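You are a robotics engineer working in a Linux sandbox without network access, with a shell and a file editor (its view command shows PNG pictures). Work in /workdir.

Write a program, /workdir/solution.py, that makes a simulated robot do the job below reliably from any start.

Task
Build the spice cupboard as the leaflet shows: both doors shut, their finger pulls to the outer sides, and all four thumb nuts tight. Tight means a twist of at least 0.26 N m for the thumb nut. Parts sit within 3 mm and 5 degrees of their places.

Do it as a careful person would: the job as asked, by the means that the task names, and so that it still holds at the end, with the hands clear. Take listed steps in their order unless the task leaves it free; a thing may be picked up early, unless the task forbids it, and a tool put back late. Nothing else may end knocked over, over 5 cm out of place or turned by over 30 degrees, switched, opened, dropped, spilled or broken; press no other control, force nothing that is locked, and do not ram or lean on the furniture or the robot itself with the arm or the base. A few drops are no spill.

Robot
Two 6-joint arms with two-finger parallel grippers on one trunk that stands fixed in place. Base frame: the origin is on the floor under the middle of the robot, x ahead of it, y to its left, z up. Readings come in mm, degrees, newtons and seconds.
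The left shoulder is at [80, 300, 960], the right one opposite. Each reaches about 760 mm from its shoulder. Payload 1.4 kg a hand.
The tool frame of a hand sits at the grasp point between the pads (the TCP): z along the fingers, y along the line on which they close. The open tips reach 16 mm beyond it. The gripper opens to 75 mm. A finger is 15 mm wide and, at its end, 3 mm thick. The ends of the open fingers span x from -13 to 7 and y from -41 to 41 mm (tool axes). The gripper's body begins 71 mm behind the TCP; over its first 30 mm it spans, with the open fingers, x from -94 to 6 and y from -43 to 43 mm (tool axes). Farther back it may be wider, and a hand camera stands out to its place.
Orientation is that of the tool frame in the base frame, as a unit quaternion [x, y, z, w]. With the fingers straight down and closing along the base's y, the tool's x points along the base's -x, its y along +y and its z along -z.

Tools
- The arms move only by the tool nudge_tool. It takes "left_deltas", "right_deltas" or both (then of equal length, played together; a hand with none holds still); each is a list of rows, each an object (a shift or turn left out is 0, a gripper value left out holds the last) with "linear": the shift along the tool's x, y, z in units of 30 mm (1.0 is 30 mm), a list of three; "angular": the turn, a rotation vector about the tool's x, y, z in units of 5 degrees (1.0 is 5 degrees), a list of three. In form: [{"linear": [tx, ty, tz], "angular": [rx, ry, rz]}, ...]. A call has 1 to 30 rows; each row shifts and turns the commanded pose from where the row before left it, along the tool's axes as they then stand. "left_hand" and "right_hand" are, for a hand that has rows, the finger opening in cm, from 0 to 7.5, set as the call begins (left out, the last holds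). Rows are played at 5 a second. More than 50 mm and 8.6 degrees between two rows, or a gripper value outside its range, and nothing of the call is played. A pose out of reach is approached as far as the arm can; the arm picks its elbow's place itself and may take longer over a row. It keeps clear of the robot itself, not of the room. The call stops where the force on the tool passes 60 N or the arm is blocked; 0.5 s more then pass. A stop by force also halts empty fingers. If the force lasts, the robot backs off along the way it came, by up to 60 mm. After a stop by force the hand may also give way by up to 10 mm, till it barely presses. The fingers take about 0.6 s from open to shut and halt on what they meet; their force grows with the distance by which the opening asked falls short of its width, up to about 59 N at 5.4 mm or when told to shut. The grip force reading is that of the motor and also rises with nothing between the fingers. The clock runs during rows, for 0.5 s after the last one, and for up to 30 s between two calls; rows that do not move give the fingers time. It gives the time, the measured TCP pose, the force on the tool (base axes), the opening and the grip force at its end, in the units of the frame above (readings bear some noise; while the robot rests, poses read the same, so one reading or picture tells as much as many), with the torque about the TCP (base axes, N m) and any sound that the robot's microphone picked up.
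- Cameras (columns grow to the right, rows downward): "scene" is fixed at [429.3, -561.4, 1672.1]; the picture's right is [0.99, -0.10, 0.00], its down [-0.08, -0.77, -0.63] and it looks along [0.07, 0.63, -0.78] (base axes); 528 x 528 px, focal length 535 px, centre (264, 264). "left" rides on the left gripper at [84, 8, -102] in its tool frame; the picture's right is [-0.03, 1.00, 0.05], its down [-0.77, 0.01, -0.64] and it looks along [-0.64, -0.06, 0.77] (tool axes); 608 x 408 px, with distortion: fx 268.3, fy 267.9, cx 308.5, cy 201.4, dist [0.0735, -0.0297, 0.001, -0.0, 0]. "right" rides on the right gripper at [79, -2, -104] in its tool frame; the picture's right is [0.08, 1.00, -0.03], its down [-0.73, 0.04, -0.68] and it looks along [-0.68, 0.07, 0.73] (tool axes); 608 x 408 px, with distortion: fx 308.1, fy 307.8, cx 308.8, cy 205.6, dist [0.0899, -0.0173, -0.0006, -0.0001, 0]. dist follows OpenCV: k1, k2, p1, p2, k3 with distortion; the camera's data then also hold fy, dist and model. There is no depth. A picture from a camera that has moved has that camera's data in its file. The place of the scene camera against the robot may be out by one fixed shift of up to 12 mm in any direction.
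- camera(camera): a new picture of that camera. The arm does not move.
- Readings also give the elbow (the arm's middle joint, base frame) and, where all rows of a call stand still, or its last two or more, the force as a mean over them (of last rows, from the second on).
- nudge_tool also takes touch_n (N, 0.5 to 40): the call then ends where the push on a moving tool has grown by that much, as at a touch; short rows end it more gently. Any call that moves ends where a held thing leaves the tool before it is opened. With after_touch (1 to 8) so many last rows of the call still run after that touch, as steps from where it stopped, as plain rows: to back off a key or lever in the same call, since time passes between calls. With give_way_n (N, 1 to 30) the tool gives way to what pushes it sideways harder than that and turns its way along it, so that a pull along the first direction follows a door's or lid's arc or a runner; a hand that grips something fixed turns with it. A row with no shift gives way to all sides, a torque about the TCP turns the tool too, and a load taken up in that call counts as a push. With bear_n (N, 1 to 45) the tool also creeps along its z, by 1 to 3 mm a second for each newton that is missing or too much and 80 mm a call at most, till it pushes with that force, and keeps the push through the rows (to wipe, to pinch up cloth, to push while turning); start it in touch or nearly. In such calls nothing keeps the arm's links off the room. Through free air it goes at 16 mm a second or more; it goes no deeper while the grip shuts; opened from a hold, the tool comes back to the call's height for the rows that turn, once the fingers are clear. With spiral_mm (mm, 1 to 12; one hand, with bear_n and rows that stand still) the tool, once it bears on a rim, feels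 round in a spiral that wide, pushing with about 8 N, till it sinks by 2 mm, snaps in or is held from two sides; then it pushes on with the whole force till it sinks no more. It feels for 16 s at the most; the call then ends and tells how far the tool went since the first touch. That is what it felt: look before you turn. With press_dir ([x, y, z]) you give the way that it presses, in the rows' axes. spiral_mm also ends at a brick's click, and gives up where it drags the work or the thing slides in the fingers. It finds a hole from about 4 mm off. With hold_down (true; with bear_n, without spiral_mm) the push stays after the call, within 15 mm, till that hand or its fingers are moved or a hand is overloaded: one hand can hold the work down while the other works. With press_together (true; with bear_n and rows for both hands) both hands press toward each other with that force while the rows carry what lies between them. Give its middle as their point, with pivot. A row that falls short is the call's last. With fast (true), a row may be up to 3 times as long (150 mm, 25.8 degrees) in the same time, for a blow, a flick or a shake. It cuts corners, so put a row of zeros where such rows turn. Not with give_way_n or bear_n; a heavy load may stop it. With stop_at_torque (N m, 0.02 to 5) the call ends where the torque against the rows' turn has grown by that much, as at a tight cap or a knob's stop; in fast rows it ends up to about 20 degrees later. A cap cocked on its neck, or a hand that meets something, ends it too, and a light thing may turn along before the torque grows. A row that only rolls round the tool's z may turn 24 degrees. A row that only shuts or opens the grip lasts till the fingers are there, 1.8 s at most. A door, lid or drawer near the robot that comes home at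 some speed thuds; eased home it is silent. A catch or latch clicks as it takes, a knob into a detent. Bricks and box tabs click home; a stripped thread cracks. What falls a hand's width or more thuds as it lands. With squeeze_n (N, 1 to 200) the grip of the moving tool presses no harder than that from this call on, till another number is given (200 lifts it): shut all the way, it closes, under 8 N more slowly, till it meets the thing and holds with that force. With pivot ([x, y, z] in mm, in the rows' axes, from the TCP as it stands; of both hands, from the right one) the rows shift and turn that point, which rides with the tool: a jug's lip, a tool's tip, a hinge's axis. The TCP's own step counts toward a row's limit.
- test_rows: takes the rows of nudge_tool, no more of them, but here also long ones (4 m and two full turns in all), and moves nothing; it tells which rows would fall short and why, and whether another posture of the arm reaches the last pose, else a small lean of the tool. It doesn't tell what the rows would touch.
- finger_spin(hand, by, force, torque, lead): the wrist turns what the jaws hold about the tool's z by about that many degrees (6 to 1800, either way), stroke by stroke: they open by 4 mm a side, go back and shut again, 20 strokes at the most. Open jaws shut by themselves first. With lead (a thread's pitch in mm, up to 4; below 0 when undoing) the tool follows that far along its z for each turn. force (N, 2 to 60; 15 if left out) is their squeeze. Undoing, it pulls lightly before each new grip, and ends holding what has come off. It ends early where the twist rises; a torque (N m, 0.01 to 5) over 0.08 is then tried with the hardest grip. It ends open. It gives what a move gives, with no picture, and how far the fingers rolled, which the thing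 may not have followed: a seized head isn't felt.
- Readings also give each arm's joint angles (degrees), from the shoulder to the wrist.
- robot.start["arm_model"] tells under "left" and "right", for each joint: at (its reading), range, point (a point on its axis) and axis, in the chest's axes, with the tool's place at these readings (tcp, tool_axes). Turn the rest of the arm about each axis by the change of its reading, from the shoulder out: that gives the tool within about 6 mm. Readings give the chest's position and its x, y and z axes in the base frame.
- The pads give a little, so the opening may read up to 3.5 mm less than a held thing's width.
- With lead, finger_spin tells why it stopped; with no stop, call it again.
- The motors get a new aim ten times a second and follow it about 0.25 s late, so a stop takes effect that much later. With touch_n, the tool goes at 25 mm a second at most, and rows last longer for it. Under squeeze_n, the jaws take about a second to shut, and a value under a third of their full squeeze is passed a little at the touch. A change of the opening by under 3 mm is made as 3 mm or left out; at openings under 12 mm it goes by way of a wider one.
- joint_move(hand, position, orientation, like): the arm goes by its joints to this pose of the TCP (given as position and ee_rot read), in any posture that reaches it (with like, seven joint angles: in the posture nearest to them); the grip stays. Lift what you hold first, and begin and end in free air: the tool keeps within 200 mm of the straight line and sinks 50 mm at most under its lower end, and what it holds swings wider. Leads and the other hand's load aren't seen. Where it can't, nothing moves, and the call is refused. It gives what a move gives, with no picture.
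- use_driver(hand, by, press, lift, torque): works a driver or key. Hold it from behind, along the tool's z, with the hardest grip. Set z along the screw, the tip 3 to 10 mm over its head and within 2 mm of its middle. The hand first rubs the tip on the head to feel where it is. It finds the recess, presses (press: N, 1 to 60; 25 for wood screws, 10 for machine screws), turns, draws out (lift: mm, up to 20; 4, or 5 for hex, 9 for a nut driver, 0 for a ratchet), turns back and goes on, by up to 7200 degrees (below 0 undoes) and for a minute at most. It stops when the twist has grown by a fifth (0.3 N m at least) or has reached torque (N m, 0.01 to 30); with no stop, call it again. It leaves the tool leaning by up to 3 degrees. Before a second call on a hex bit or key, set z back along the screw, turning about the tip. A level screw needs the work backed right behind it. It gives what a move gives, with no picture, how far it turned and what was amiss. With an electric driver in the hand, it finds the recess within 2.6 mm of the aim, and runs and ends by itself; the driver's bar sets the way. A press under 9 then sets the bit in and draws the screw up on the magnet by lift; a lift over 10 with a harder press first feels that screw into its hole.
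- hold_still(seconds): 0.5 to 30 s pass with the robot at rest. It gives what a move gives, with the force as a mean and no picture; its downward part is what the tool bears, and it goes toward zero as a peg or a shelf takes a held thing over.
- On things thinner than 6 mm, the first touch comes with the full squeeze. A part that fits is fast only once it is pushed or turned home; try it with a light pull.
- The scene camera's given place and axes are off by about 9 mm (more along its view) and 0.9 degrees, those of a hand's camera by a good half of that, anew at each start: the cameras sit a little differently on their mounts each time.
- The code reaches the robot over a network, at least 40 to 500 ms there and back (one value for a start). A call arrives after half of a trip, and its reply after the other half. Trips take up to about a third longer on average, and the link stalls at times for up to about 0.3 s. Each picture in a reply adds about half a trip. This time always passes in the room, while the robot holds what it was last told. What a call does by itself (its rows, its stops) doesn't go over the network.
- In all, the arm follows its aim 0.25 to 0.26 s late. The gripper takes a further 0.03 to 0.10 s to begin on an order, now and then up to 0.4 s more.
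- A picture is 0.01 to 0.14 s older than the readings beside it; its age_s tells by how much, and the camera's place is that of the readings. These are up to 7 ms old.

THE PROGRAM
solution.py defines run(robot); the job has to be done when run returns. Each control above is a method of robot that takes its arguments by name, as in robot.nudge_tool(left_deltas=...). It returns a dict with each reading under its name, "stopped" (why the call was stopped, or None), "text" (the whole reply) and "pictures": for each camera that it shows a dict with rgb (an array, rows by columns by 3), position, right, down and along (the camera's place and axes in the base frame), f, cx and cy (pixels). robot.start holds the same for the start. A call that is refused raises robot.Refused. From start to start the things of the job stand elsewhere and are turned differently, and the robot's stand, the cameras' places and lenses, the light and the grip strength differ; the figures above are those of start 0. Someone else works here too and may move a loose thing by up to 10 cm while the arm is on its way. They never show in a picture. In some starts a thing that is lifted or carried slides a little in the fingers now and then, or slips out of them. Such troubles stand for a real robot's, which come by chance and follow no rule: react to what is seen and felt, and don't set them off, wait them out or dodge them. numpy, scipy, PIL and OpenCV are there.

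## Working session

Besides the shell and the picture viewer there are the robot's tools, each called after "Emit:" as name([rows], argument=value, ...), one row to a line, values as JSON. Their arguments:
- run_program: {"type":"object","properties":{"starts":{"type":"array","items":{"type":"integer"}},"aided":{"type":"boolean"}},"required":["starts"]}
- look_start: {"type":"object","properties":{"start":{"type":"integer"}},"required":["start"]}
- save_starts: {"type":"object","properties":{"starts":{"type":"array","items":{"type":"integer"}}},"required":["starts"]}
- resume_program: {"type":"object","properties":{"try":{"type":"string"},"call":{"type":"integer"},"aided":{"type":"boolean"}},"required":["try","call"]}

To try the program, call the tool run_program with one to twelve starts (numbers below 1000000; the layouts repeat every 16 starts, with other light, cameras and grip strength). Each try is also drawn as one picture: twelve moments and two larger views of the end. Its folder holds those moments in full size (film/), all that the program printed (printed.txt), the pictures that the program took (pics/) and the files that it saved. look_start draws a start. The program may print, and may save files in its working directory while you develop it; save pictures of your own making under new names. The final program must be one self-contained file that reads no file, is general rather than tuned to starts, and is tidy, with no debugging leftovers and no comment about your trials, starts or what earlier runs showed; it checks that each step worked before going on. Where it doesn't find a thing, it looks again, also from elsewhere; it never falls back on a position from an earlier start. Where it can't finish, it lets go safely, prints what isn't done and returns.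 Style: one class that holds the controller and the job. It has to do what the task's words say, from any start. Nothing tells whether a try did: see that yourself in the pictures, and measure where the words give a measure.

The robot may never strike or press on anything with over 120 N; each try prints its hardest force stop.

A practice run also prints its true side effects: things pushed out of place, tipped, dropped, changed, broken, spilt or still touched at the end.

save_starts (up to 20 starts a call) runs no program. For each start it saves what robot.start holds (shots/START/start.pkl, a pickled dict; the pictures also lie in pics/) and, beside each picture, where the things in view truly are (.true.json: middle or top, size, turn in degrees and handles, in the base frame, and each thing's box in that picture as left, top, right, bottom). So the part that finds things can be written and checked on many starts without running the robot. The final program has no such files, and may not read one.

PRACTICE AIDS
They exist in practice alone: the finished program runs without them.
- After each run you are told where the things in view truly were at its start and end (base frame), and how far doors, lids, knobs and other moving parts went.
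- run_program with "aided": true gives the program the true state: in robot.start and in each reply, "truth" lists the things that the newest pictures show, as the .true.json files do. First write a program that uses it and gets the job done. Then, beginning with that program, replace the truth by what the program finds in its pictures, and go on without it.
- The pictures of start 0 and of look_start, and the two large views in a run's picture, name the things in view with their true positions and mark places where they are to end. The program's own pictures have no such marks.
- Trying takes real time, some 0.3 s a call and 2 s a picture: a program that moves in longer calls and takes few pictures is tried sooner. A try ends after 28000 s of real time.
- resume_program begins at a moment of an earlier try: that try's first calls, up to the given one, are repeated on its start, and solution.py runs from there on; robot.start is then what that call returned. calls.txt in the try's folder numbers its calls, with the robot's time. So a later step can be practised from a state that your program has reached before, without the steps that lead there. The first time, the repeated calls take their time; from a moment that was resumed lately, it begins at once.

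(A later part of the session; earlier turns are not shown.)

```bash
cd /workdir && cat src/50_job.py
```

```text
    # ------------------------------------------------------------ handling

    def make_way(self, hand, tools):
        """Announces where a hand will go, and has the other arm leave if it is too near."""
        for arm in self.arms.values():
            arm.ahead = []
        ahead = np.array([self.within_reach(hand, tool) for tool in tools])
        if self.clearance(hand, ahead, 40, self.other_arm(hand), self.arms[hand].load, 40.0).min() < 35:
            self.park(OTHER[hand])
        self.arms[hand].ahead = list(ahead)

    def lowest(self, part):
        return min(tips[:, 2].min() for _, tips in self.blocks(part))

    def take(self, hand, part, k, lean=0.0):
        """Shuts the fingers on a part that rests somewhere or that the other hand holds."""
        arm, g = self.arms[hand], self.grasps(part)
        _, opening, bite = self.leaning(part, k, lean)

        def tool(back):
            return self.leaning(part, k, lean)[0] @ shift(0, 0, -back)

        self.travel(hand, self.within_reach(hand, tool(70)), opening)
        if self.look(hand, part) is False:
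            self.miss(part, "is not seen where it should be")
        for back in (32, 0):
            self.settle(hand, shift(0, 0, 5 * abs(lean)) @ tool(back), within=1.5, tries=3)
            seen = self.look(hand, part)
            if seen is False or seen and back and self.state(part) == "loose" and part.quality < 0.55:
                self.let_go(hand, part, opening)
                self.miss(part, "has moved away")
        self.settle(hand, tool(0), within=1.0, tries=3)
        off = six_of(inverse(self.where(hand)) @ tool(0)) * (1, 0, 1, 0, 1, 0)
        if abs(lean) > 10 * DEG:
            self.glide(hand, [shift(0, 0, -12 * abs(lean)) @ tool(0)], shake=True)
        self.grip(hand, 0, rest=3, squeeze_n=200)
        self.say('gripped', arm.opening, g.width[k], off)
        if not max(0.7, g.width[k] - 4) < arm.opening < g.width[k] + 3 + 12 * abs(lean):
            self.let_go(hand, part, max(opening, arm.opening + 10))
            self.miss(part, "did not come between the fingers")
        arm.load, arm.firm, self.arms[OTHER[hand]].load = part, g.fits[k], None
        self.attach(part, hand, shift(0, 0, 0.7 * (g.depth[k] - bite)) @ motion(off) @ inverse(g.tools[k]), np.zeros(6))
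        self.doubt(part, np.array((1, 0.3, 1, 0.7, 1.5, 0.7)) * (1 + 4 * abs(lean)))

    def miss(self, part, what):
        """Gives up a step, and marks a loose part to be looked for."""
        if not part.placed and not self.in_hand(part):
            self.strays.append(part)
        raise RuntimeError(f"the {part.kind} {what}")

    def let_go(self, hand, part, opening):
        """Opens the fingers and draws them off a part by the clearest straight way. Wide open, they may tip first."""
        self.arms[hand].load = None
        self.grip(hand, opening, rest=2)
        T, steps, ways = self.where(hand), np.linspace(6, 60, 10), []
        around = self.obstacles(part) + self.other_arm(hand)
        wanted = self.clearance(hand, self.joints(hand)[None], opening, around, most=2.0) - 0.5
        for tip, slant in itertools.product(spread(18 * (opening > 60), 6) * DEG, spread(80, 10) * DEG):
            finger = shift(0, np.sign(tip) * opening / 2, 5)
            tipped = T @ finger @ turn(0, np.linspace(0, -tip, 5)[1:]) @ inverse(finger)
            away = tipped[-1] @ shift(steps * np.sin(slant), 0, -steps * np.cos(slant))
            q, room = self.reach(hand, np.r_[tipped, away])
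            gap, own = (self.clearance(hand, q, opening, blocks) for blocks in (around, self.blocks(part)))
            merit = np.minimum([gap - wanted, own * (opening < 60), room / DEG], 0).sum(0).cumsum()
            merit += 0.2 * np.minimum(gap, own) + 10 * own.clip(2, 8) + 0.2 * np.arange(len(q))
            last = 6 + merit[6:].argmax()
            ways.append((merit[last] - abs(slant) - 10 * abs(tip) - 7 * bool(tip), q[0 if tip else 4:last + 1]))
            self.note_way(ways[-1][0], tip, slant, gap[:last + 1], room[:last + 1])
        self.drive(hand, max(ways, key=lambda way: way[0])[1])
        self.arms[hand].ahead = []

    def lift(self, hand, rise):
        self.glide(hand, [shift(0, 0, rise) @ self.where(hand)], stride=8)

    def grab(self, plan):
        self.say('PLAN', plan.part.kind, plan.hand, plan.cost, plan.k, plan.lean / DEG)
        if plan.cost == np.inf:
            self.miss(plan.part, "is out of reach")
        self.make_way(plan.hand, self.leaning(plan.part, plan.k, plan.lean)[0] @ shift(0, 0, (-70, 0)))
        if not plan.part.placed:
            self.doubt(plan.part, (2, 2, 0.5, 0.3, 0.3, 1))
        self.take(plan.hand, plan.part, plan.k, plan.lean)

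    def pick_up(self, plan):
        rested = self.lowest(plan.part)
        self.grab(plan)
        self.lift(plan.hand, 34 + max(0, rested - self.lowest(plan.part)))

    def hand_over(self, giver, costs):
        """Passes a load into the other hand, by the cheapest grasp for which the arms can meet."""
        part, opening = self.arms[giver].load, self.arms[giver].opening + 10
        for k in sorted(np.flatnonzero(costs < np.inf), key=costs.item)[:20]:
            q = self.meeting(giver, k)
            if q is not None:
                self.make_way(giver, [forward(giver, q)])
                self.travel(giver, q)
                self.arms[giver].ahead, planned = [], self.held(giver)
                self.size_up(OTHER[giver], part, self.grasps(part).foot[[k], :3, 3], 1.5)
                self.say('PASS', k, costs[k], self.slid(giver, planned))
                if self.slid(giver, planned) < 6:
                    self.take(OTHER[giver], part, k)
                    self.let_go(giver, part, opening)
                return
        raise RuntimeError(f"the {part.kind} cannot be passed to the other hand")

    def slid(self, hand, held):
        """How far the load has been seen to move in the fingers since it was held so."""
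        points = FITS[self.arms[hand].load.kind].points
        return np.linalg.norm(carry(held @ inverse(self.held(hand)), points) - points, axis=1).max()

    def on_bench(self, part, poses):
        """In which of these poses a part lies among the other things, where there is sure to be bench."""
        tips = box_corners(part.shape.bounds * self.scale)
        inner = carry(poses, (tips + tips.mean(0)) / 2)[..., :2]
        return (inner @ self.bench_edges[:, :2].T + self.bench_edges[:, 2]).max((1, 2)) < 0

    def resting_places(self, hand, part, held, opening, onto=None, keep_free=()):
        """Tool poses that lay a part on a free spot of the bench or of a loose board; the roomiest first."""
        spots = box((-18, 30), 70, np.pi) if onto else box((220, 720), 650, np.pi)
        x, y, yaw = self.rng.uniform(*spots, (4000 if onto else 30000, 3)).T
        rests = turn(1, self.rng.choice((-0.5, 0.5), len(x)) * np.pi * (part.kind in RACK_PLAY))
        low = carry(rests, box_corners(part.shape.bounds * self.scale))[..., 2].min(1)
        z = BOARD * self.scale * bool(onto) + 3 - low
        poses = self.where(onto or "bench") @ shift(x, y, z) @ turn(2, yaw) @ rests
        poses, around = poses[self.on_bench(part, poses)], self.obstacles(part, onto)[1:] + list(keep_free)
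        poses = poses[self.reach(hand, poses @ held)[1] > 3 * DEG]
        poses = poses[self.gap(self.body_beads(part), poses, self.obstacles(part)) > 1]
        q = backward(hand, poses @ held)
        gap = np.minimum(self.gap(self.body_beads(part), poses, around), self.clearance(hand, q, opening + 14, around))
        gap[self.clearance(hand, q, opening + 14, self.obstacles(part)) < 2] = 0
        self.say('SET DOWN', hand, len(gap), (gap > 4).sum(), gap.max(initial=0))
        return poses[sorted(np.flatnonzero(gap > 4), key=lambda k: effort(q[k], UPRIGHT) / 100 - gap[k])] @ held

    def set_down(self, hand, onto=None, keep_free=()):
        arm = self.arms[hand]
        for tool in self.resting_places(hand, arm.load, self.held(hand), arm.opening, onto, keep_free)[:5]:
            self.make_way(hand, [tool])
            if self.travel(hand, self.within_reach(hand, shift(0, 0, 32) @ tool), insist=False):
                for height in (5, -3):
                    self.settle(hand, shift(0, 0, height) @ tool, within=1.5, tries=2)
                self.leave_on(arm.load, onto or "bench")
                return self.let_go(hand, arm.load, arm.opening + 10)
        raise RuntimeError(f"there is no room to lay the {arm.load.kind} down")

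    def lane(self, part, ignored=()):
        """Shifts that slide a far part toward the nearer shoulder, as far as there is room."""
        spot, T, balls = self.middle(part), self.where(part), self.body_beads(part)
        out, lanes = (spot - shoulder(nearer_hand(spot)))[:2], []
        for angle in np.arctan2(*out[::-1]) + spread(30, 10) * DEG:
            pulls = np.outer(np.arange(0, 300, 10), (-np.cos(angle), -np.sin(angle)))
            far, lane = np.linalg.norm(out + pulls, axis=1), shift(*pulls.T, 0)
            gap = self.gap(balls, lane @ T, self.obstacles(part, *ignored)[1:])
            count = max(1, np.cumprod((far > HANDY) & (gap >= min(10, gap[0])) & self.on_bench(part, lane @ T)).sum())
            lanes.append((far[count - 1] + 4 * count, lane[:count]))
        return min(lanes, key=lambda option: option[0])[1]

    def drag(self, part, lane):
        """Slides a part along the lane with the shut fingertips pressed on it or, if it is narrow, hooked behind it."""
        T, hand, leans = self.where(part), nearer_hand(self.middle(part)), np.arange(30, 70, 6) * DEG
        outward = turn(2, np.pi * (T[:3, 0] @ lane[-1, :3, 3] > 0))
        top = T @ shift(0, 0, part.shape.bulk[0, 1, 2] * self.scale + 3) @ outward
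        top, ways = top @ shift(14 * (part.kind == "track"), 0, 0), []
        for askew, roll in itertools.product(spread(45, 15) * DEG, (np.pi / 2, -np.pi / 2)):
            facing = turn(2, askew) @ turn(1, -leans) @ turn(2, roll) @ FINGERS_DOWN
            tools = lane[:, None] @ top @ facing @ shift(0, 0, -16)
            tried = shift(0, 0, (0, 35)) @ tools.reshape(-1, 1, 4, 4)
            strain = self.strain(hand, tried, np.zeros(len(tried)), self.obstacles(part))
            cost = strain.reshape(len(lane), -1) + leans ** 2 + askew ** 2
            count = np.cumprod(cost.min(1) < np.inf).sum()
            ways.append((cost.min(1)[:count].sum() - 9 * count, tools[np.arange(count), cost.argmin(1)[:count]]))
        tools = min(ways, key=lambda way: way[0])[1]
        self.say('DRAG', lane[-1, :3, 3], np.arccos(-tools[:, 2, 2]) / DEG)
        if len(tools) > 1:
            self.make_way(hand, tools)
            self.travel(hand, self.within_reach(hand, shift(0, 0, 35) @ tools[0]), 0)
            if self.look(hand, part) is not False:
                tools = self.where(part) @ inverse(T) @ tools
                self.settle(hand, shift(0, 0, 5) @ tools[0], within=2.0, tries=3)
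                self.glide(hand, shift(0, 0, -12) @ np.r_[tools, lane[1] @ tools[-1:]], stride=7, tremble=0.4)
                self.lift(hand, 50)
                part.pose = lane[len(tools) - 1] @ part.pose
        self.refind(part)

    def lay_away(self, part, onto, keep_free):
        """Moves a loose part out of the way, with the hand that has more room for it. Tells whether it could."""
        g, options = self.grasps(part), [(0, None)]
        for hand in SIDE:
            plan = self.best_pick([part], {hand: g.cost, OTHER[hand]: g.cost + np.inf})
            if plan.sure:
                places = self.resting_places(hand, part, g.tools[plan.k], g.width[plan.k], onto, keep_free)
                options.append((len(places), plan))
        plan = max(options, key=lambda option: option[0])[1]
        if plan:
            self.pick_up(plan)
            self.set_down(plan.hand, onto, keep_free)
        return bool(plan)

    def make_room(self, part, onward):
        """Drags a far part nearer, or first lays away what is in the way. Tells whether there was anything to do."""
        others = [body for body in self.bodies if self.state(body) == "loose" and body is not part]
        lane, pose = self.lane(part), part.pose
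        part.pose = lane[-1] @ pose
        enough, part.pose = self.best_pick([part], onward).sure, pose
        needed = [block(box(45, 25, 5) + part.shape.bounds * self.scale, T)
                  for T in self.lane(part, others) @ self.where(part)]
        for other in sorted(others, key=lambda body: body.parent is not part) * (not enough):
            board = next((body for body in others if body.kind == "shelf" and other.kind != "shelf"), None)
            in_the_way = self.gap(self.body_beads(other), self.where(other)[None], needed)[0] < 0
            if in_the_way and self.lay_away(other, board, needed):
                return True
        if len(lane) > 1:
            self.drag(part, lane)
        return len(lane) > 1

    def fetch(self, kind, place):
        """Has a part of this kind in a hand. Gives what each grasp of it costs from there to its place."""
        for hand, arm in self.arms.items():
            if arm.load and arm.load.kind != kind:
                self.set_down(hand)
        onward = self.prospects(self.spares(kind)[0], place)
        if not any(arm.load for arm in self.arms.values()):
            for left in range(4, -1, -1):
                plan = self.best_pick(self.spares(kind), onward)
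                if plan.sure or plan.part.parent != "bench" or not (left and self.make_room(plan.part, onward)):
                    break
            for slack in (2, 4, 7):
                if plan.cost == np.inf:
                    plan = self.best_pick(self.spares(kind), onward, slack)
            self.pick_up(plan)
        return onward

    # ------------------------------------------------------------ fitting

    def station(self, way, height):
        """Where a part is to be at this height over its place. A door goes in ajar."""
        return self.raised(way.part, way.place, height, way.lean) @ shift(0, -DOOR_AJAR * (way.part.kind == "door"), 0)

    def offsets(self, part, pose):
        """How far the engaging points of a part are from where this pose has them, along the base's axes."""
        points = FITS[part.kind].points * self.scale
        return (carry(self.where(part), points) - carry(pose, points)) @ self.where(self.base)[:3, :3]

    def height(self, way):
        return self.offsets(way.part, self.station(way, 0))[:, 2].max()

    def astray(self, way):
        """How far the load is beside the line that it is to go down; a door may be anywhere along its groove."""
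        return np.abs(self.offsets(way.part, self.station(way, 0))[:, :2 - (way.part.kind == "door")]).max()

    def entry_height(self, way):
        """How far over its place a part engages."""
        return (FITS[way.part.kind].entry - way.place[2, 3]) * self.scale

    def clear_height(self, way):
        """How far over its place a part is free to move sideways."""
< truncated lines 257-268 >
...ove, tool(entry), tool((entry + way.end) / 2),
                             tool(way.end), tool(way.end) @ shift(0, 0, -60)])
        self.travel(hand, self.within_reach(hand, above))
        planned = self.held(hand)
        self.look(hand)
        if self.size_up(other, part, points, 0.8) is False or self.slid(hand, planned) > 6:
            self.say('NOTE slid %.0f' % self.slid(hand, planned))
            return False
        planned = self.held(hand)
        self.settle(hand, self.station(way, clear + 7), part, points, within=2.0, tries=3)
        for attempt in range(6):
            aside = shift(0.5 * ((attempt + 1) // 2) * (-1) ** attempt, self.rng.normal(0, 0.2 * attempt), 0)
            hover = self.station(way, entry + 3.5) @ aside
            self.settle(hand, hover, part, points, within=1.5, tries=1)
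            self.look(hand)
            seen = self.look(other, part) if attempt % 2 else self.size_up(other, part, points, 0.5)
            if seen is False or self.slid(hand, planned) > 4:
                self.say('NOTE hover', seen, '%.0f' % self.slid(hand, planned))
                break
            self.settle(hand, self.station(way, entry + 3.5) @ aside, part, points, within=0.9, tries=4)
            self.report(hand, part, way.place, 'hover')
            self.glide(hand, [self.station(way, entry - 9) @ aside @ self.held(hand)],
                       stride=2.5, tremble=0.5, shake=True)
            seen = self.height(way) < entry - 2.5 and self.look(other, part) is not False
            self.report(hand, part, way.place, 'ENTRY %d %.1f' % (attempt, entry - self.height(way)))
            if seen and self.height(way) < entry - 4 and self.astray(way) < 3:
                return True
            self.lift(hand, entry + 6 - self.height(way))
        return False

    def back_out(self, hand, way):
        """Lifts a load clear that has not gone in, and doubts what it was guided by."""
        self.lift(hand, max(1, self.clear_height(way) + 26 - self.offsets(way.part, self.station(way, 0))[:, 2].min()))
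        self.suspect_slip(way.part, (3, 0.5, 3, 0.5, 2, 0.5))
        self.doubt(self.base, (1.5, 1.5, 0.7, 0.1, 0.1, 0.4))

    def feel(self, hand, goal, radius):
        """Presses the load toward a pose while it circles and turns a little, so that it finds its way."""
        lever = max(35.0, np.abs(FITS[self.arms[hand].load.kind].points).max())
        t, phase = np.linspace(0, 1, 46), self.rng.uniform(0, 2 * np.pi, 2)
        r = radius * np.minimum(t / 0.7, 1) * np.minimum((1 - t) / 0.1, 1)
        poses = goal @ shift(r * np.cos(20 * t + phase[0]), r * np.sin(20 * t + phase[0]), 0)
        poses = poses @ turn(2, r / lever * np.sin(31 * t + phase[1]))
        self.drive(hand, backward(hand, poses @ self.held(hand)), tremble=0.7, shake=True)

    def shut(self, hand, way):
        """Slides the held door into its post, leaning it toward the middle of the slot."""
        home = self.raised(way.part, way.place, 0)
        for share in (0.6, 1.2, 0.2, 1.8):
            inward = shift(*self.where(self.base)[:3, 0] * -share * (way.place[0, 3] + ROD_X))
            poses = inward @ home @ shift(0, (-DOOR_AJAR, 6), -1)
            self.glide(hand, poses @ self.held(hand), stride=2, tremble=0.6, shake=True)
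            self.look(OTHER[hand], way.part)
            self.say('NOTE shut', '%.1f' % self.offsets(way.part, home)[0, 1])
            if (inverse(home) @ self.where(way.part))[1, 3] > -2:
                return

    def lower(self, hand, way):
        """Takes an engaged load down to its place and lets go, unless it strays, jams or meets no seat."""
        part, home = way.part, way.end == 0
        for _ in range(2):
            self.glide(hand, [self.station(way, way.end - 4 * home) @ self.held(hand)],
                       stride=7, tremble=0.5, shake=True)
            if "other arm" not in self.reply["text"]:
                break
            self.park(OTHER[hand], False)
        self.say('ASTRAY', self.astray(way))
        if self.astray(way) > 7 and not part.placed:
            return False
        for radius in (2.0, 3.0, 4.0):
            self.say('HEIGHT', self.height(way), way.end)
            if self.height(way) < way.end + (1.3 if home and part.kind == "post" else 4.5):
                break
            self.say('NOTE feel %.0f' % (self.height(way) - way.end))
            self.feel(hand, self.station(way, way.end - 3 * radius * home), radius)
        if not (part.placed or -3.3 < self.height(way) < max(way.end + 5, self.entry_height(way) - 9)):
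            self.say('NOTE stuck %.0f' % self.height(way))
            return False
        if part.kind == "door":
            self.shut(hand, way)
        self.report(hand, part, way.place, 'down')
        self.glide(hand, [self.where(hand)])
        self.leave_on(part, self.base)
        self.let_go(hand, part, self.arms[hand].opening + 8)
        self.seat(part, way.place)
        return True

    def seat(self, part, place):
        """Expects a part at its place."""
        part.placed = True
        spreads = (0.5, 2.5, 1, 0.3, 2, 0.5) if part.kind == "door" else (0.5, 0.5, 1.5, 0.5, 0.7, 1)
        self.attach(part, self.base, self.sized(place), spreads)

    def mount(self, kind, place):
        """Gets one part of this kind to its place, and gives that part."""
        onward = self.fetch(kind, place)
        for rounds in range(9):
            hand, arm = next(item for item in self.arms.items() if item[1].load)
            part, way = arm.load, self.best_fit(hand, place)
            costs = np.where(self.passable(part, hand, [self.held(hand)], [arm.opening])[0],
                             onward[OTHER[hand]], np.inf)
            self.say('WAY', hand, way.cost, way.lean / DEG, way.end, costs.min())
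            if way.cost < np.inf and way.cost + 20 * (not arm.firm) < costs.min() + PASS_COST + rounds / 2:
                self.redraw(part, way.twin)
                if self.enter(hand, way) and self.lower(hand, way):
                    return part
                self.back_out(hand, way)
            else:
                self.hand_over(hand, costs)
        raise RuntimeError(f"the {kind} does not go in")

    def misfit(self, part, place):
        """How far a fitted part is seen to be from its place, as a share of what is allowed."""
        points, views = (FITS[part.kind].points + UP * part.shape.bounds[1] * 0.7) * self.scale, []
        for moving in (False, True, True):
            for hand in SIDE:
                self.seat(part, place)
                self.watch(hand, part, points) if moving else self.look(hand, part)
                views += self.fixed(self.views[-1:])
            self.seat(part, place)
            seen = self.follow(views, part)
            offset = self.offsets(part, self.raised(part, place, 0)).mean(0)
            off = np.abs(offset / SEAT_LIMITS).max() if seen else np.inf
            self.report('left', part, place, 'SEAT %s %.2f' % (seen, self.unsure(part, points)))
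            sure = self.P[part.index[2], part.index[2]] < 0.6 ** 2 and self.unsure(part, points) < 0.7
            if off < 1 and sure and self.match(views, [part]).quality > 0.72:
                break
        return off

    def check_seat(self, part, place):
        """Sees that a part sits right; if it does not, takes it again and works it home."""
        for left in (2, 1, 0):
            off = self.misfit(part, place)
            self.say('MISFIT', part.kind, off)
            if off == np.inf:
                part.placed = False
                self.miss(part, "has not stayed at its place")
            if off < (1.0 if left and part.kind != "nut" else 1.6):
                return
            if left:
                plan = self.best_pick([part])
                self.grab(plan)
                self.lower(plan.hand, Record(part=part, place=place, lean=0.0, end=0.0))
        raise RuntimeError(f"the {part.kind} does not sit right")

    # ------------------------------------------------------------ screwing

    def stroke(self, nut, seat):
        """The hand and the tool poses for the longest clockwise stroke about a nut's seat, with the elbow well bent."""
        g, options, obstacles = self.grasps(nut), [], self.obstacles(nut)
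        around = shift(*seat) @ turn(2, -np.arange(0, 720, 7.5) * DEG)
        for hand, k in itertools.product(SIDE, np.flatnonzero(g.fits[:len(HOLDS["nut"])])):
            tools = around @ g.tools[k]
            free = self.strain(hand, tools[:, None], np.full(len(tools), g.width[k] + 10), obstacles, -0.7) < np.inf
            for bent, worth in ((50, 1.0), (40, 0.6), (0, 0.3)):
                steady = free & (backward(hand, tools)[:, 2] > bent * DEG)
                for first, end in np.flatnonzero(np.diff(np.r_[0, steady, 0])).reshape(-1, 2):
                    spare = max(0, end - first - 25) // 2
                    options.append((worth * min(end - first - 2, 23) / (1 + g.cost[k]),
                                    hand, tools[first + spare:end - spare]))
        best = max(options, key=lambda option: option[0], default=(0,))
        if best[0] <= 0:
            raise RuntimeError("there is no room to turn a nut")
        return best[1:]

    def twist(self, hand, seat):
        """The torque on a hand about the upright through a seat."""
        lever = (self.where(hand)[:3, 3] - seat) / 1000
        return (self.reply[hand + "_ft_torque"] + np.cross(lever, self.reply[hand + "_ft_force"]))[2]

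    def tighten(self, hand, seat, sweep):
        """Turns a nut on in small steps with the hardest grip. Gives the greatest twist that it took."""
        self.grip(hand, 0, rest=2, squeeze_n=200)
        start, most = self.where(hand), 0.0
        for angle in np.arange(2.5, min(sweep, 50), 2.5):
            self.glide(hand, [shift(*seat) @ turn(2, -angle * DEG) @ shift(*-seat) @ start])
            most = max(most, self.twist(hand, seat))
            self.say('TWIST', angle, heading(self.where(hand) @ inverse(start)) / DEG, self.reply[hand + "_ft_torque"], self.reply[hand + "_ft_force"], self.twist(hand, seat))
            if most > TIGHT or angle > 17 and most < 0.22:
                break
        self.glide(hand, [self.where(hand)])
        return most

    def screw(self, step):
        """Runs a nut down stroke by stroke with a light grip, and tightens it."""
        nut, seated = step.part, shift(0, 0, -THREAD) @ step.place
        seat = self.raised(nut, seated, 0)[:3, 3]
        self.seat(nut, shift(0, 0, max(0, THREAD - step.turns)) @ seated)
        hand, tools = self.stroke(nut, seat + 1.5 * UP)
        width, sweep = self.grasps(nut).width[0], 7.5 * (len(tools) - 1)
        self.say('SCREW', hand, sweep, np.arccos(-tools[0][2, 2]) / DEG)
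        self.make_way(hand, np.r_[tools[::3], tools[-1:], tools[:1] @ shift(0, 0, -50)])
        self.travel(hand, self.within_reach(hand, tools[0] @ shift(0, 0, -45)), width + 10)
        for back in (32, 19):
            self.look(hand, nut)
            self.settle(hand, shift(0, 0, 3) @ tools[0] @ shift(0, 0, -back), within=1.5, tries=3)
        limit, twists_met = max(THREAD + 5, step.turns + 2), []
        while step.turns < limit and self.settle(hand, tools[0], within=2.4, tries=3) < 3.5:
            self.grip(hand, 0, squeeze_n=12)
            if self.arms[hand].opening < width - 6:
                break
            free = self.drive(hand, backward(hand, shift(0, 0, -2) @ tools)) and self.twist(hand, seat) < 0.15
            step.turns += sweep / 360
            self.say('STROKE', self.arms[hand].opening, self.reply[hand + "_ft_torque"], self.reply[hand + "_ft_force"], six_of(inverse(tools[-1]) @ self.where(hand)) / [1, 1, 1, DEG, DEG, DEG])
            self.grip(hand, width + 10)
            self.drive(hand, backward(hand, np.r_[shift(0, 0, 7) @ tools[::-1], tools[:1]]))
            if step.turns > THREAD + (0.8 if free else -0.8) and self.settle(hand, tools[0], within=1.2, tries=3) < 3.5:
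                twists_met.append(self.tighten(hand, seat, sweep))
                self.say('NOTE tight %.1f %.2f' % (step.turns, twists_met[-1]))
                if max(twists_met) > (TIGHT if len(twists_met) < 3 else TIGHT_ENOUGH):
                    print(f"A nut is tight: its twist read {max(twists_met):.2f} N m.")
                    self.seat(nut, seated)
                    return self.let_go(hand, nut, width + 10)
                self.grip(hand, width + 10)
                self.glide(hand, shift(0, 0, 5) @ tools[:1])
        self.let_go(hand, nut, width + 10)
        raise RuntimeError("a nut does not get tight")

    # ------------------------------------------------------------ the job

    def spares(self, kind):
        """The parts of a kind that are to be used next, a fallen one first; looks for one if none is known."""
        parts = [body for body in self.bodies if body.kind == kind and not body.placed]
        return [part for part in parts if self.state(part) != "racked"] or parts or [self.search_for(kind)]

    def persist(self, action, step):
        """Tries something again where it goes wrong, after looking for what has gone astray."""
        for left in range(7, -1, -1):
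            try:
                while self.strays:
                    self.refind(self.strays.pop())
                return action(step)
            except self.troubles as trouble:
                self.say('TROUBLE', trouble)
                if not left:
                    raise
                print(f"Trying again, as {trouble}.")

    def install(self, step):
        if not (step.part and step.part.placed):
            step.part = self.mount(step.kind, step.place)
        self.check_seat(step.part, step.place)

    def carry_out(self, step):
        self.persist(self.install, step)
        if step.kind == "nut":
            self.checkpoint('nut on')
            self.persist(self.screw, step)
        step.done = True

    def withdraw(self):
        """Lays down what is still held, and takes the hands away from the work."""
        for hand in sorted(SIDE, key=lambda hand: bool(self.arms[hand].load)):
            try:
                if self.arms[hand].load:
                    self.set_down(hand)
                self.park(hand)
            except self.troubles as trouble:
                print(f"The {hand} hand stays where it is: {trouble}.")

    def build(self):
        try:
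            self.survey()
            for step in self.steps:
                self.carry_out(step)
            for step in self.steps:
                if step.kind == "door" and self.misfit(step.part, step.place) > 1.3:
                    step.done = False
        except self.troubles as trouble:
            print(f"Stopped: {trouble}.")
        self.withdraw()
        left = [step.kind for step in self.steps if not step.done]
        print("Not done: " + ", ".join(left) + "." if left else "The cupboard is built.")


def run(robot):
    CupboardBuilder(robot).build()
```

```bash
cd /workdir && for d in runs/027_start*; do f=$(ls -t $d/pics | tail -1); l=$(ls -t $d/pics | head -1); echo $d $(stat -c %y $d/pics/$f | cut -c12-19) $(stat -c %y $d/pics/$l | cut -c12-19) $(stat -c %w $d | cut -c12-19) $(stat -c %y $d/film.png | cut -c12-19) $(wc -l < $d/calls.txt) $(ls $d/pics | wc -l); done
```

```text
runs/027_start160 00:00:00 00:00:00 06:23:31 00:00:00 1548 704
runs/027_start161 00:00:00 00:00:00 06:22:44 00:00:00 1301 652
runs/027_start162 00:00:00 00:00:00 06:22:44 00:00:00 1304 628
runs/027_start163 00:00:00 00:00:00 06:21:47 00:00:00 414 310
runs/027_start164 00:00:00 00:00:00 06:22:42 00:00:00 4515 2364
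runs/027_start165 00:00:00 00:00:00 06:23:29 00:00:00 370 284
runs/027_start166 00:00:00 00:00:00 06:21:43 00:00:00 1704 668
runs/027_start167 00:00:00 00:00:00 06:21:44 00:00:00 2014 952
runs/027_start168 00:00:00 00:00:00 06:21:43 00:00:00 1245 606
runs/027_start169 00:00:00 00:00:00 06:22:44 00:00:00 1267 622
```

```bash
cd /workdir && sed -n 252,272p src/50_job.py; cat src/40_plan.py
```

```text
        """How far over its place a part engages."""
        return (FITS[way.part.kind].entry - way.place[2, 3]) * self.scale

    def clear_height(self, way):
        """How far over its place a part is free to move sideways."""
        return ((FITS["door"].entry if way.part.kind == "door" else ROD_TOP) - way.place[2, 3]) * self.scale

    def enter(self, hand, way):
        """Brings the load over its place and tries it in a few times. Tells whether it has engaged."""
        part, other, door, clear = way.part, OTHER[hand], way.part.kind == "door", self.clear_height(way)
        entry, points = self.entry_height(way), FITS[part.kind].points * self.scale

        def tool(height):
            return self.station(way, height) @ self.held(hand)

        above = shift(*-45 * self.where(self.base)[:3, 0]) @ tool(clear + 14) if door else tool(clear + 26)
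        self.make_way(hand, [above, tool(entry), tool((entry + way.end) / 2),
                             tool(way.end), tool(way.end) @ shift(0, 0, -60)])
        self.travel(hand, self.within_reach(hand, above))
        planned = self.held(hand)
        self.look(hand)

    # ------------------------------------------------------------ planning

    @staticmethod
    def twins(part):
        """The turns that leave a part the same."""
        n = SYMMETRY.get(part.kind, 1)
        return turn(2, np.arange(n) * 2 * np.pi / n)

    def grasps(self, part):
        """All ways to hold a part, and which pairs of them let the left hand pass it to the right."""
        if part.kind not in self.holds:
            twins = self.twins(part)
            holds = HOLDS[part.kind] * len(twins)
            g = self.holds[part.kind] = Record(**{key: np.array([h[key] for h in holds]) for key in holds[0]})
            g.foot = twins.repeat(len(holds) // len(twins), 0) @ self.sized(g.foot)
            g.tools, g.width, g.depth = g.foot @ g.rest, g.width * self.scale, g.depth * self.scale
            g.pairs = self.passable(part, "left", g.tools, g.width)
            g.pairs &= g.pairs.any(0)[:, None]
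        return self.holds[part.kind]

    def strain(self, hand, tools, openings, obstacles, slack=0.0):
        """A cost for each row of tool poses that grows near joint limits and obstacles; infinite beyond."""
        q, room = self.reach(hand, tools)
        room = room.min(1) + min(slack, 1.5) * DEG
        gap = np.where(room > 0, 5.0, -1.0)
        for k, opening in itertools.product(range(tools.shape[1]), np.unique(openings)):
            rows = np.flatnonzero((gap > 0) & (openings == opening))
            gap[rows] = np.minimum(gap[rows], slack + self.clearance(hand, q[rows, k], opening, obstacles, most=5.0))
        return np.where(gap > 0, (1 - room / (12 * DEG)).clip(0) + 0.8 * (1 - gap / 5) + 0.5 * q[:, 0, 0] ** 4, np.inf)

    @staticmethod
    def leans(limit):
        return sorted(spread(limit, 6) * DEG, key=abs)

    def leaning(self, part, k, lean):
        """For grasps with leaning fingers: the tool's pose, its opening, and how much of the edge it gets."""
        g, side = self.grasps(part), np.copysign(1, lean)
        near = 6 * max(0, 1 - abs(lean) / (45 * DEG))
        opening = g.width[k] * np.cos(lean) + g.depth[k] * abs(np.sin(lean)) + near + 6
        slanted = shift(side * g.width[k] / 2, 0, 0) @ turn(1, lean) @ shift(side * (near - opening / 2), 0, 0)
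        return (self.where(part) @ g.foot[k] @ slanted @ g.rest[k], opening,
                g.depth[k] * np.cos(lean) - g.width[k] * abs(np.sin(lean)))

    def picks(self, hand, part, wanted, slack=0.0):
        """For each wanted grasp: the cost of taking the part with it, and how far the fingers must lean."""
        g, obstacles = self.grasps(part), self.obstacles(part)
        if part.kind != "track":
            obstacles += [(planes + (0, 0, 0, 2), tips) for planes, tips in self.blocks(part)]
        cost, leans, sunk = np.full(len(wanted), np.inf), np.zeros(len(wanted)), max(0, self.bench - self.lowest(part))
        for lean in self.leans(g.lean.max() * (part.kind != "door" or self.state(part) == "loose")):
            rows = np.flatnonzero(wanted & (cost > 12 * lean ** 2) & (abs(lean) / DEG < g.lean + 1))
            tools, openings, bite = self.leaning(part, rows, lean)
            tools = shift(0, 0, sunk + min(2.0, 7 * abs(lean))) @ tools
            way = np.stack([tools, tools @ shift(0, 0, -20), tools @ shift(0, 0, -45), shift(0, 0, 26) @ tools], 1)
            new = self.strain(hand, way, openings, obstacles, slack) + 12 * lean ** 2 + 15 / bite - 15 / g.depth[rows]
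            better = new < cost[rows]
            cost[rows[better]], leans[rows[better]] = new[better], lean
        return cost, leans

    def raised(self, part, place, height, lean=0.0):
        """The part's pose so far over its place, leaning about the edge that is then the lowest."""
        edge = self.sized(shift(part.shape.bounds[int(lean > 0), 0], 0, 0))
        centred = shift(-edge[0, 3] * (1 - np.cos(lean)) * (part.kind != "shelf"), 0, height)
        return self.where(self.base) @ self.sized(place) @ centred @ edge @ turn(1, lean) @ inverse(edge)

    def placings(self, hand, part, place, tools, widths, slack=0.0):
        """For each grasp: the cost of fitting the part with it, the lean, and the height of letting go."""
        fit = FITS[part.kind]
        entry = (fit.entry - place[2, 3]) * self.scale
        heights = np.r_[entry + 8, np.linspace(max(entry - 8, 0), 0, 1 + int(entry / 14), False), min(4, entry / 4), 0]
        cost, leans, ends = np.full(len(tools), np.inf), np.zeros(len(tools)), np.zeros(len(tools))
        obstacles = self.obstacles(part)
        stations = shift(0, (0, -DOOR_AJAR)[:1 + (part.kind == "door")], 0)
        for lean in self.leans(fit.lean):
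            rows, worst = np.flatnonzero(cost > abs(lean) * fit.lean_cost), np.zeros(len(cost))
            for height in heights[:2 if lean and "plank" in part.kind else None]:
                way = self.raised(part, place, height, lean) @ stations @ tools[rows, None]
                worst[rows] = np.maximum(worst[rows], self.strain(hand, way, widths[rows] + 7, obstacles, slack))
                rows = rows[worst[rows] < np.inf]
                if height < entry and height <= fit.slide * self.scale + 0.5:
                    may_topple = height > (4 if part.kind == "track" else entry - 16 * ("plank" in part.kind))
                    new = worst[rows] + abs(lean) * fit.lean_cost + height / 25 + (height / 70) ** 2 + 8 * may_topple
                    better = new < cost[rows]
                    cost[rows[better]], leans[rows[better]], ends[rows[better]] = new[better], lean, height
        return cost, leans, ends

    def prospects(self, part, place):
        """For each hand and grasp, the cost of getting the part to its place, passing it on where that helps."""
        g, onward = self.grasps(part), {}
        for hand in SIDE:
            cost = np.full(len(g.cost), np.inf)
            cost[g.fits] = self.placings(hand, part, place, g.tools[g.fits], g.width[g.fits])[0]
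            onward[hand] = g.cost + np.resize(cost.reshape(len(self.twins(part)), -1).min(0), len(cost))
        for hand, pairs in 3 * [("left", g.pairs), ("right", g.pairs.T)]:
            onward[hand] = np.minimum(onward[hand],
                                      np.where(pairs, onward[OTHER[hand]], np.inf).min(1) + PASS_COST + g.cost / 2)
        return onward

    def best_pick(self, parts, onward=None, slack=0.0):
        """The cheapest way to take one of these parts, given the onward costs. With slack it may brush things."""
        options, onward = [], onward or dict.fromkeys(SIDE, self.grasps(parts[0]).cost)
        for hand, part in itertools.product(SIDE, parts):
            picking, leans = self.picks(hand, part, onward[hand] < np.inf, slack)
            x, y, _ = self.middle(part)
            total = picking + onward[hand] + abs(y) / 1000 - x / 50 * (part.kind == "long plank")
            k = total.argmin()
            bare = all(body.parent is not part for body in self.bodies)
            sure = bare and total[k] < np.inf and self.leaning(part, k, leans[k])[2] > 5
            options.append(Record(cost=total[k], hand=hand, part=part, k=k, lean=leans[k], sure=sure))
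        return min(options, key=lambda option: option.cost + 10 * (not option.sure))

    def best_fit(self, hand, place):
        """How a hand best fits its load, held as it is."""
        part, twins = self.arms[hand].load, self.twins(self.arms[hand].load)
        cost, leans, ends = self.placings(hand, part, place, twins @ self.held(hand),
                                          np.full(len(twins), self.arms[hand].opening), 1.5)
        k = cost.argmin()
        return Record(part=part, place=place, cost=cost[k], twin=twins[k], lean=leans[k], end=ends[k])

    def held(self, hand):
        """The tool's pose as seen from its load."""
        return inverse(self.where(self.arms[hand].load)) @ self.where(hand)

    def meeting_poses(self, part, count):
        """Poses of a part in the free air between the arms."""
        x, y, z, yaw, axis, tilt = self.rng.uniform((300, -110, 960, -np.pi, -np.pi, 0),
                                                    (470, 110, 1140, np.pi, np.pi, 1.5), (count, 6)).T
        return shift(x, y, z) @ turn(2, axis) @ turn(1, tilt) @ turn(2, yaw) @ self.sized(shift(*-part.shape.middle))

    def passable(self, part, giver, tools, widths):
        """For each of the giver's grasps, those with which the other hand can take the part over."""
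        g, poses = self.holds[part.kind], self.meeting_poses(part, 1500)
        able = [np.array([joint_room(backward(hand, poses @ tool)) > 10 * DEG for tool in choice], np.float32)
                for hand, choice in ((giver, tools), (OTHER[giver], g.tools))]
        good = able[0] @ able[1].T > 3
        for width in np.unique(g.width):
            balls = self.hand_beads(OTHER[giver], width + 12)
            good &= (g.width != width) | (self.gap(balls, g.tools, self.blocks(part, np.eye(4)), 1.0) > 0)
            for row, tool, own in zip(good, tools, widths):
                k = np.flatnonzero(row & (g.width == width))
                row[k] = self.gap(balls, inverse(tool) @ g.tools[k],
                                  self.hand_blocks(giver, np.eye(4), own + 10), 6.0) > 5
        return good

    def meeting(self, giver, k):
        """The giver's joint angles for passing its load into this grasp, or None."""
        taker, part = OTHER[giver], self.arms[giver].load
        g, poses, obstacles = self.grasps(part), self.meeting_poses(part, 12000), self.obstacles()
        backs = shift(0, 0, (0, -25, -60))
        giving, room = self.reach(giver, poses[:, None] @ self.held(giver) @ backs)
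        taking, other_room = self.reach(taker, poses[:, None] @ g.tools[k] @ backs)
        room = np.minimum(room, other_room).min(1)
        cost = effort(giving[:, 0], self.joints(giver)) / 1500 - room.clip(None, 16 * DEG) / (8 * DEG) - poses[:, 2, 2]
        opening = self.arms[giver].opening + 10
        for i in sorted(np.flatnonzero(room > 2 * DEG), key=cost.item)[:60]:
            if (self.clearance(giver, giving[i], opening, obstacles, part).min() > 15
                    and self.clearance(taker, taking[i], g.width[k] + 12, obstacles).min() > 15
                    and self.clearance(taker, taking[i], g.width[k] + 12,
                                       self.arm_blocks(giver, giving[i, 0], opening)).min() > 3):
                return giving[i, 0]
        return None
```

```bash
cd /workdir && for k in 163 164 165 167; do echo == $k; cat runs/027_start$k/printed.txt | cut -c1-200; done; tail -5 runs/027_start165/calls.txt | cut -c1-300
```

```text
== 163
Trying again, as the track is out of reach.
Trying again, as the track is out of reach.
Trying again, as the track is out of reach.
Trying again, as the track did not come between the fingers.
Trying again, as the track is out of reach.
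Trying again, as the track is out of reach.
Trying again, as the track is out of reach.
Stopped: the track is out of reach.
Not done: track, shelf, long plank, short plank, short plank, door, door, top, rail, nut, nut, nut, nut.
== 164
Trying again, as the door does not go in.
Trying again, as the door does not go in.
Trying again, as the door does not go in.
Trying again, as the door does not go in.
Trying again, as the door does not go in.
Trying again, as the door does not go in.
Trying again, as the door does not go in.
Stopped: the door does not go in.
The right hand stays where it is: there is no room to lay the door down.
Not done: door, door, top, rail, nut, nut, nut, nut.
== 165
Trying again, as the short plank has moved away.
Trying again, as the short plank has moved away.
Trying again, as the short plank has moved away.
Trying again, as the short plank has moved away.
Trying again, as the short plank has moved away.
Trying again, as the short plank has moved away.
Trying again, as the short plank has moved away.
Stopped: the short plank has moved away.
Not done: short plank, track, shelf, long plank, short plank, short plank, door, door, top, rail, nut, nut, nut, nut.
== 167
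Trying again, as the shelf has slipped out of the fingers.
Trying again, as the door does not go in.
Trying again, as the door does not go in.
A nut is tight: its twist read 0.56 N m.
A nut is tight: its twist read 0.68 N m.
A nut is tight: its twist read 0.71 N m.
A nut is tight: its twist read 0.63 N m.
The cupboard is built.
366 820.1 s nudge_tool
367 820.2 s camera
368 821.7 s nudge_tool
369 824.4 s nudge_tool
370 826.7 s nudge_tool
```

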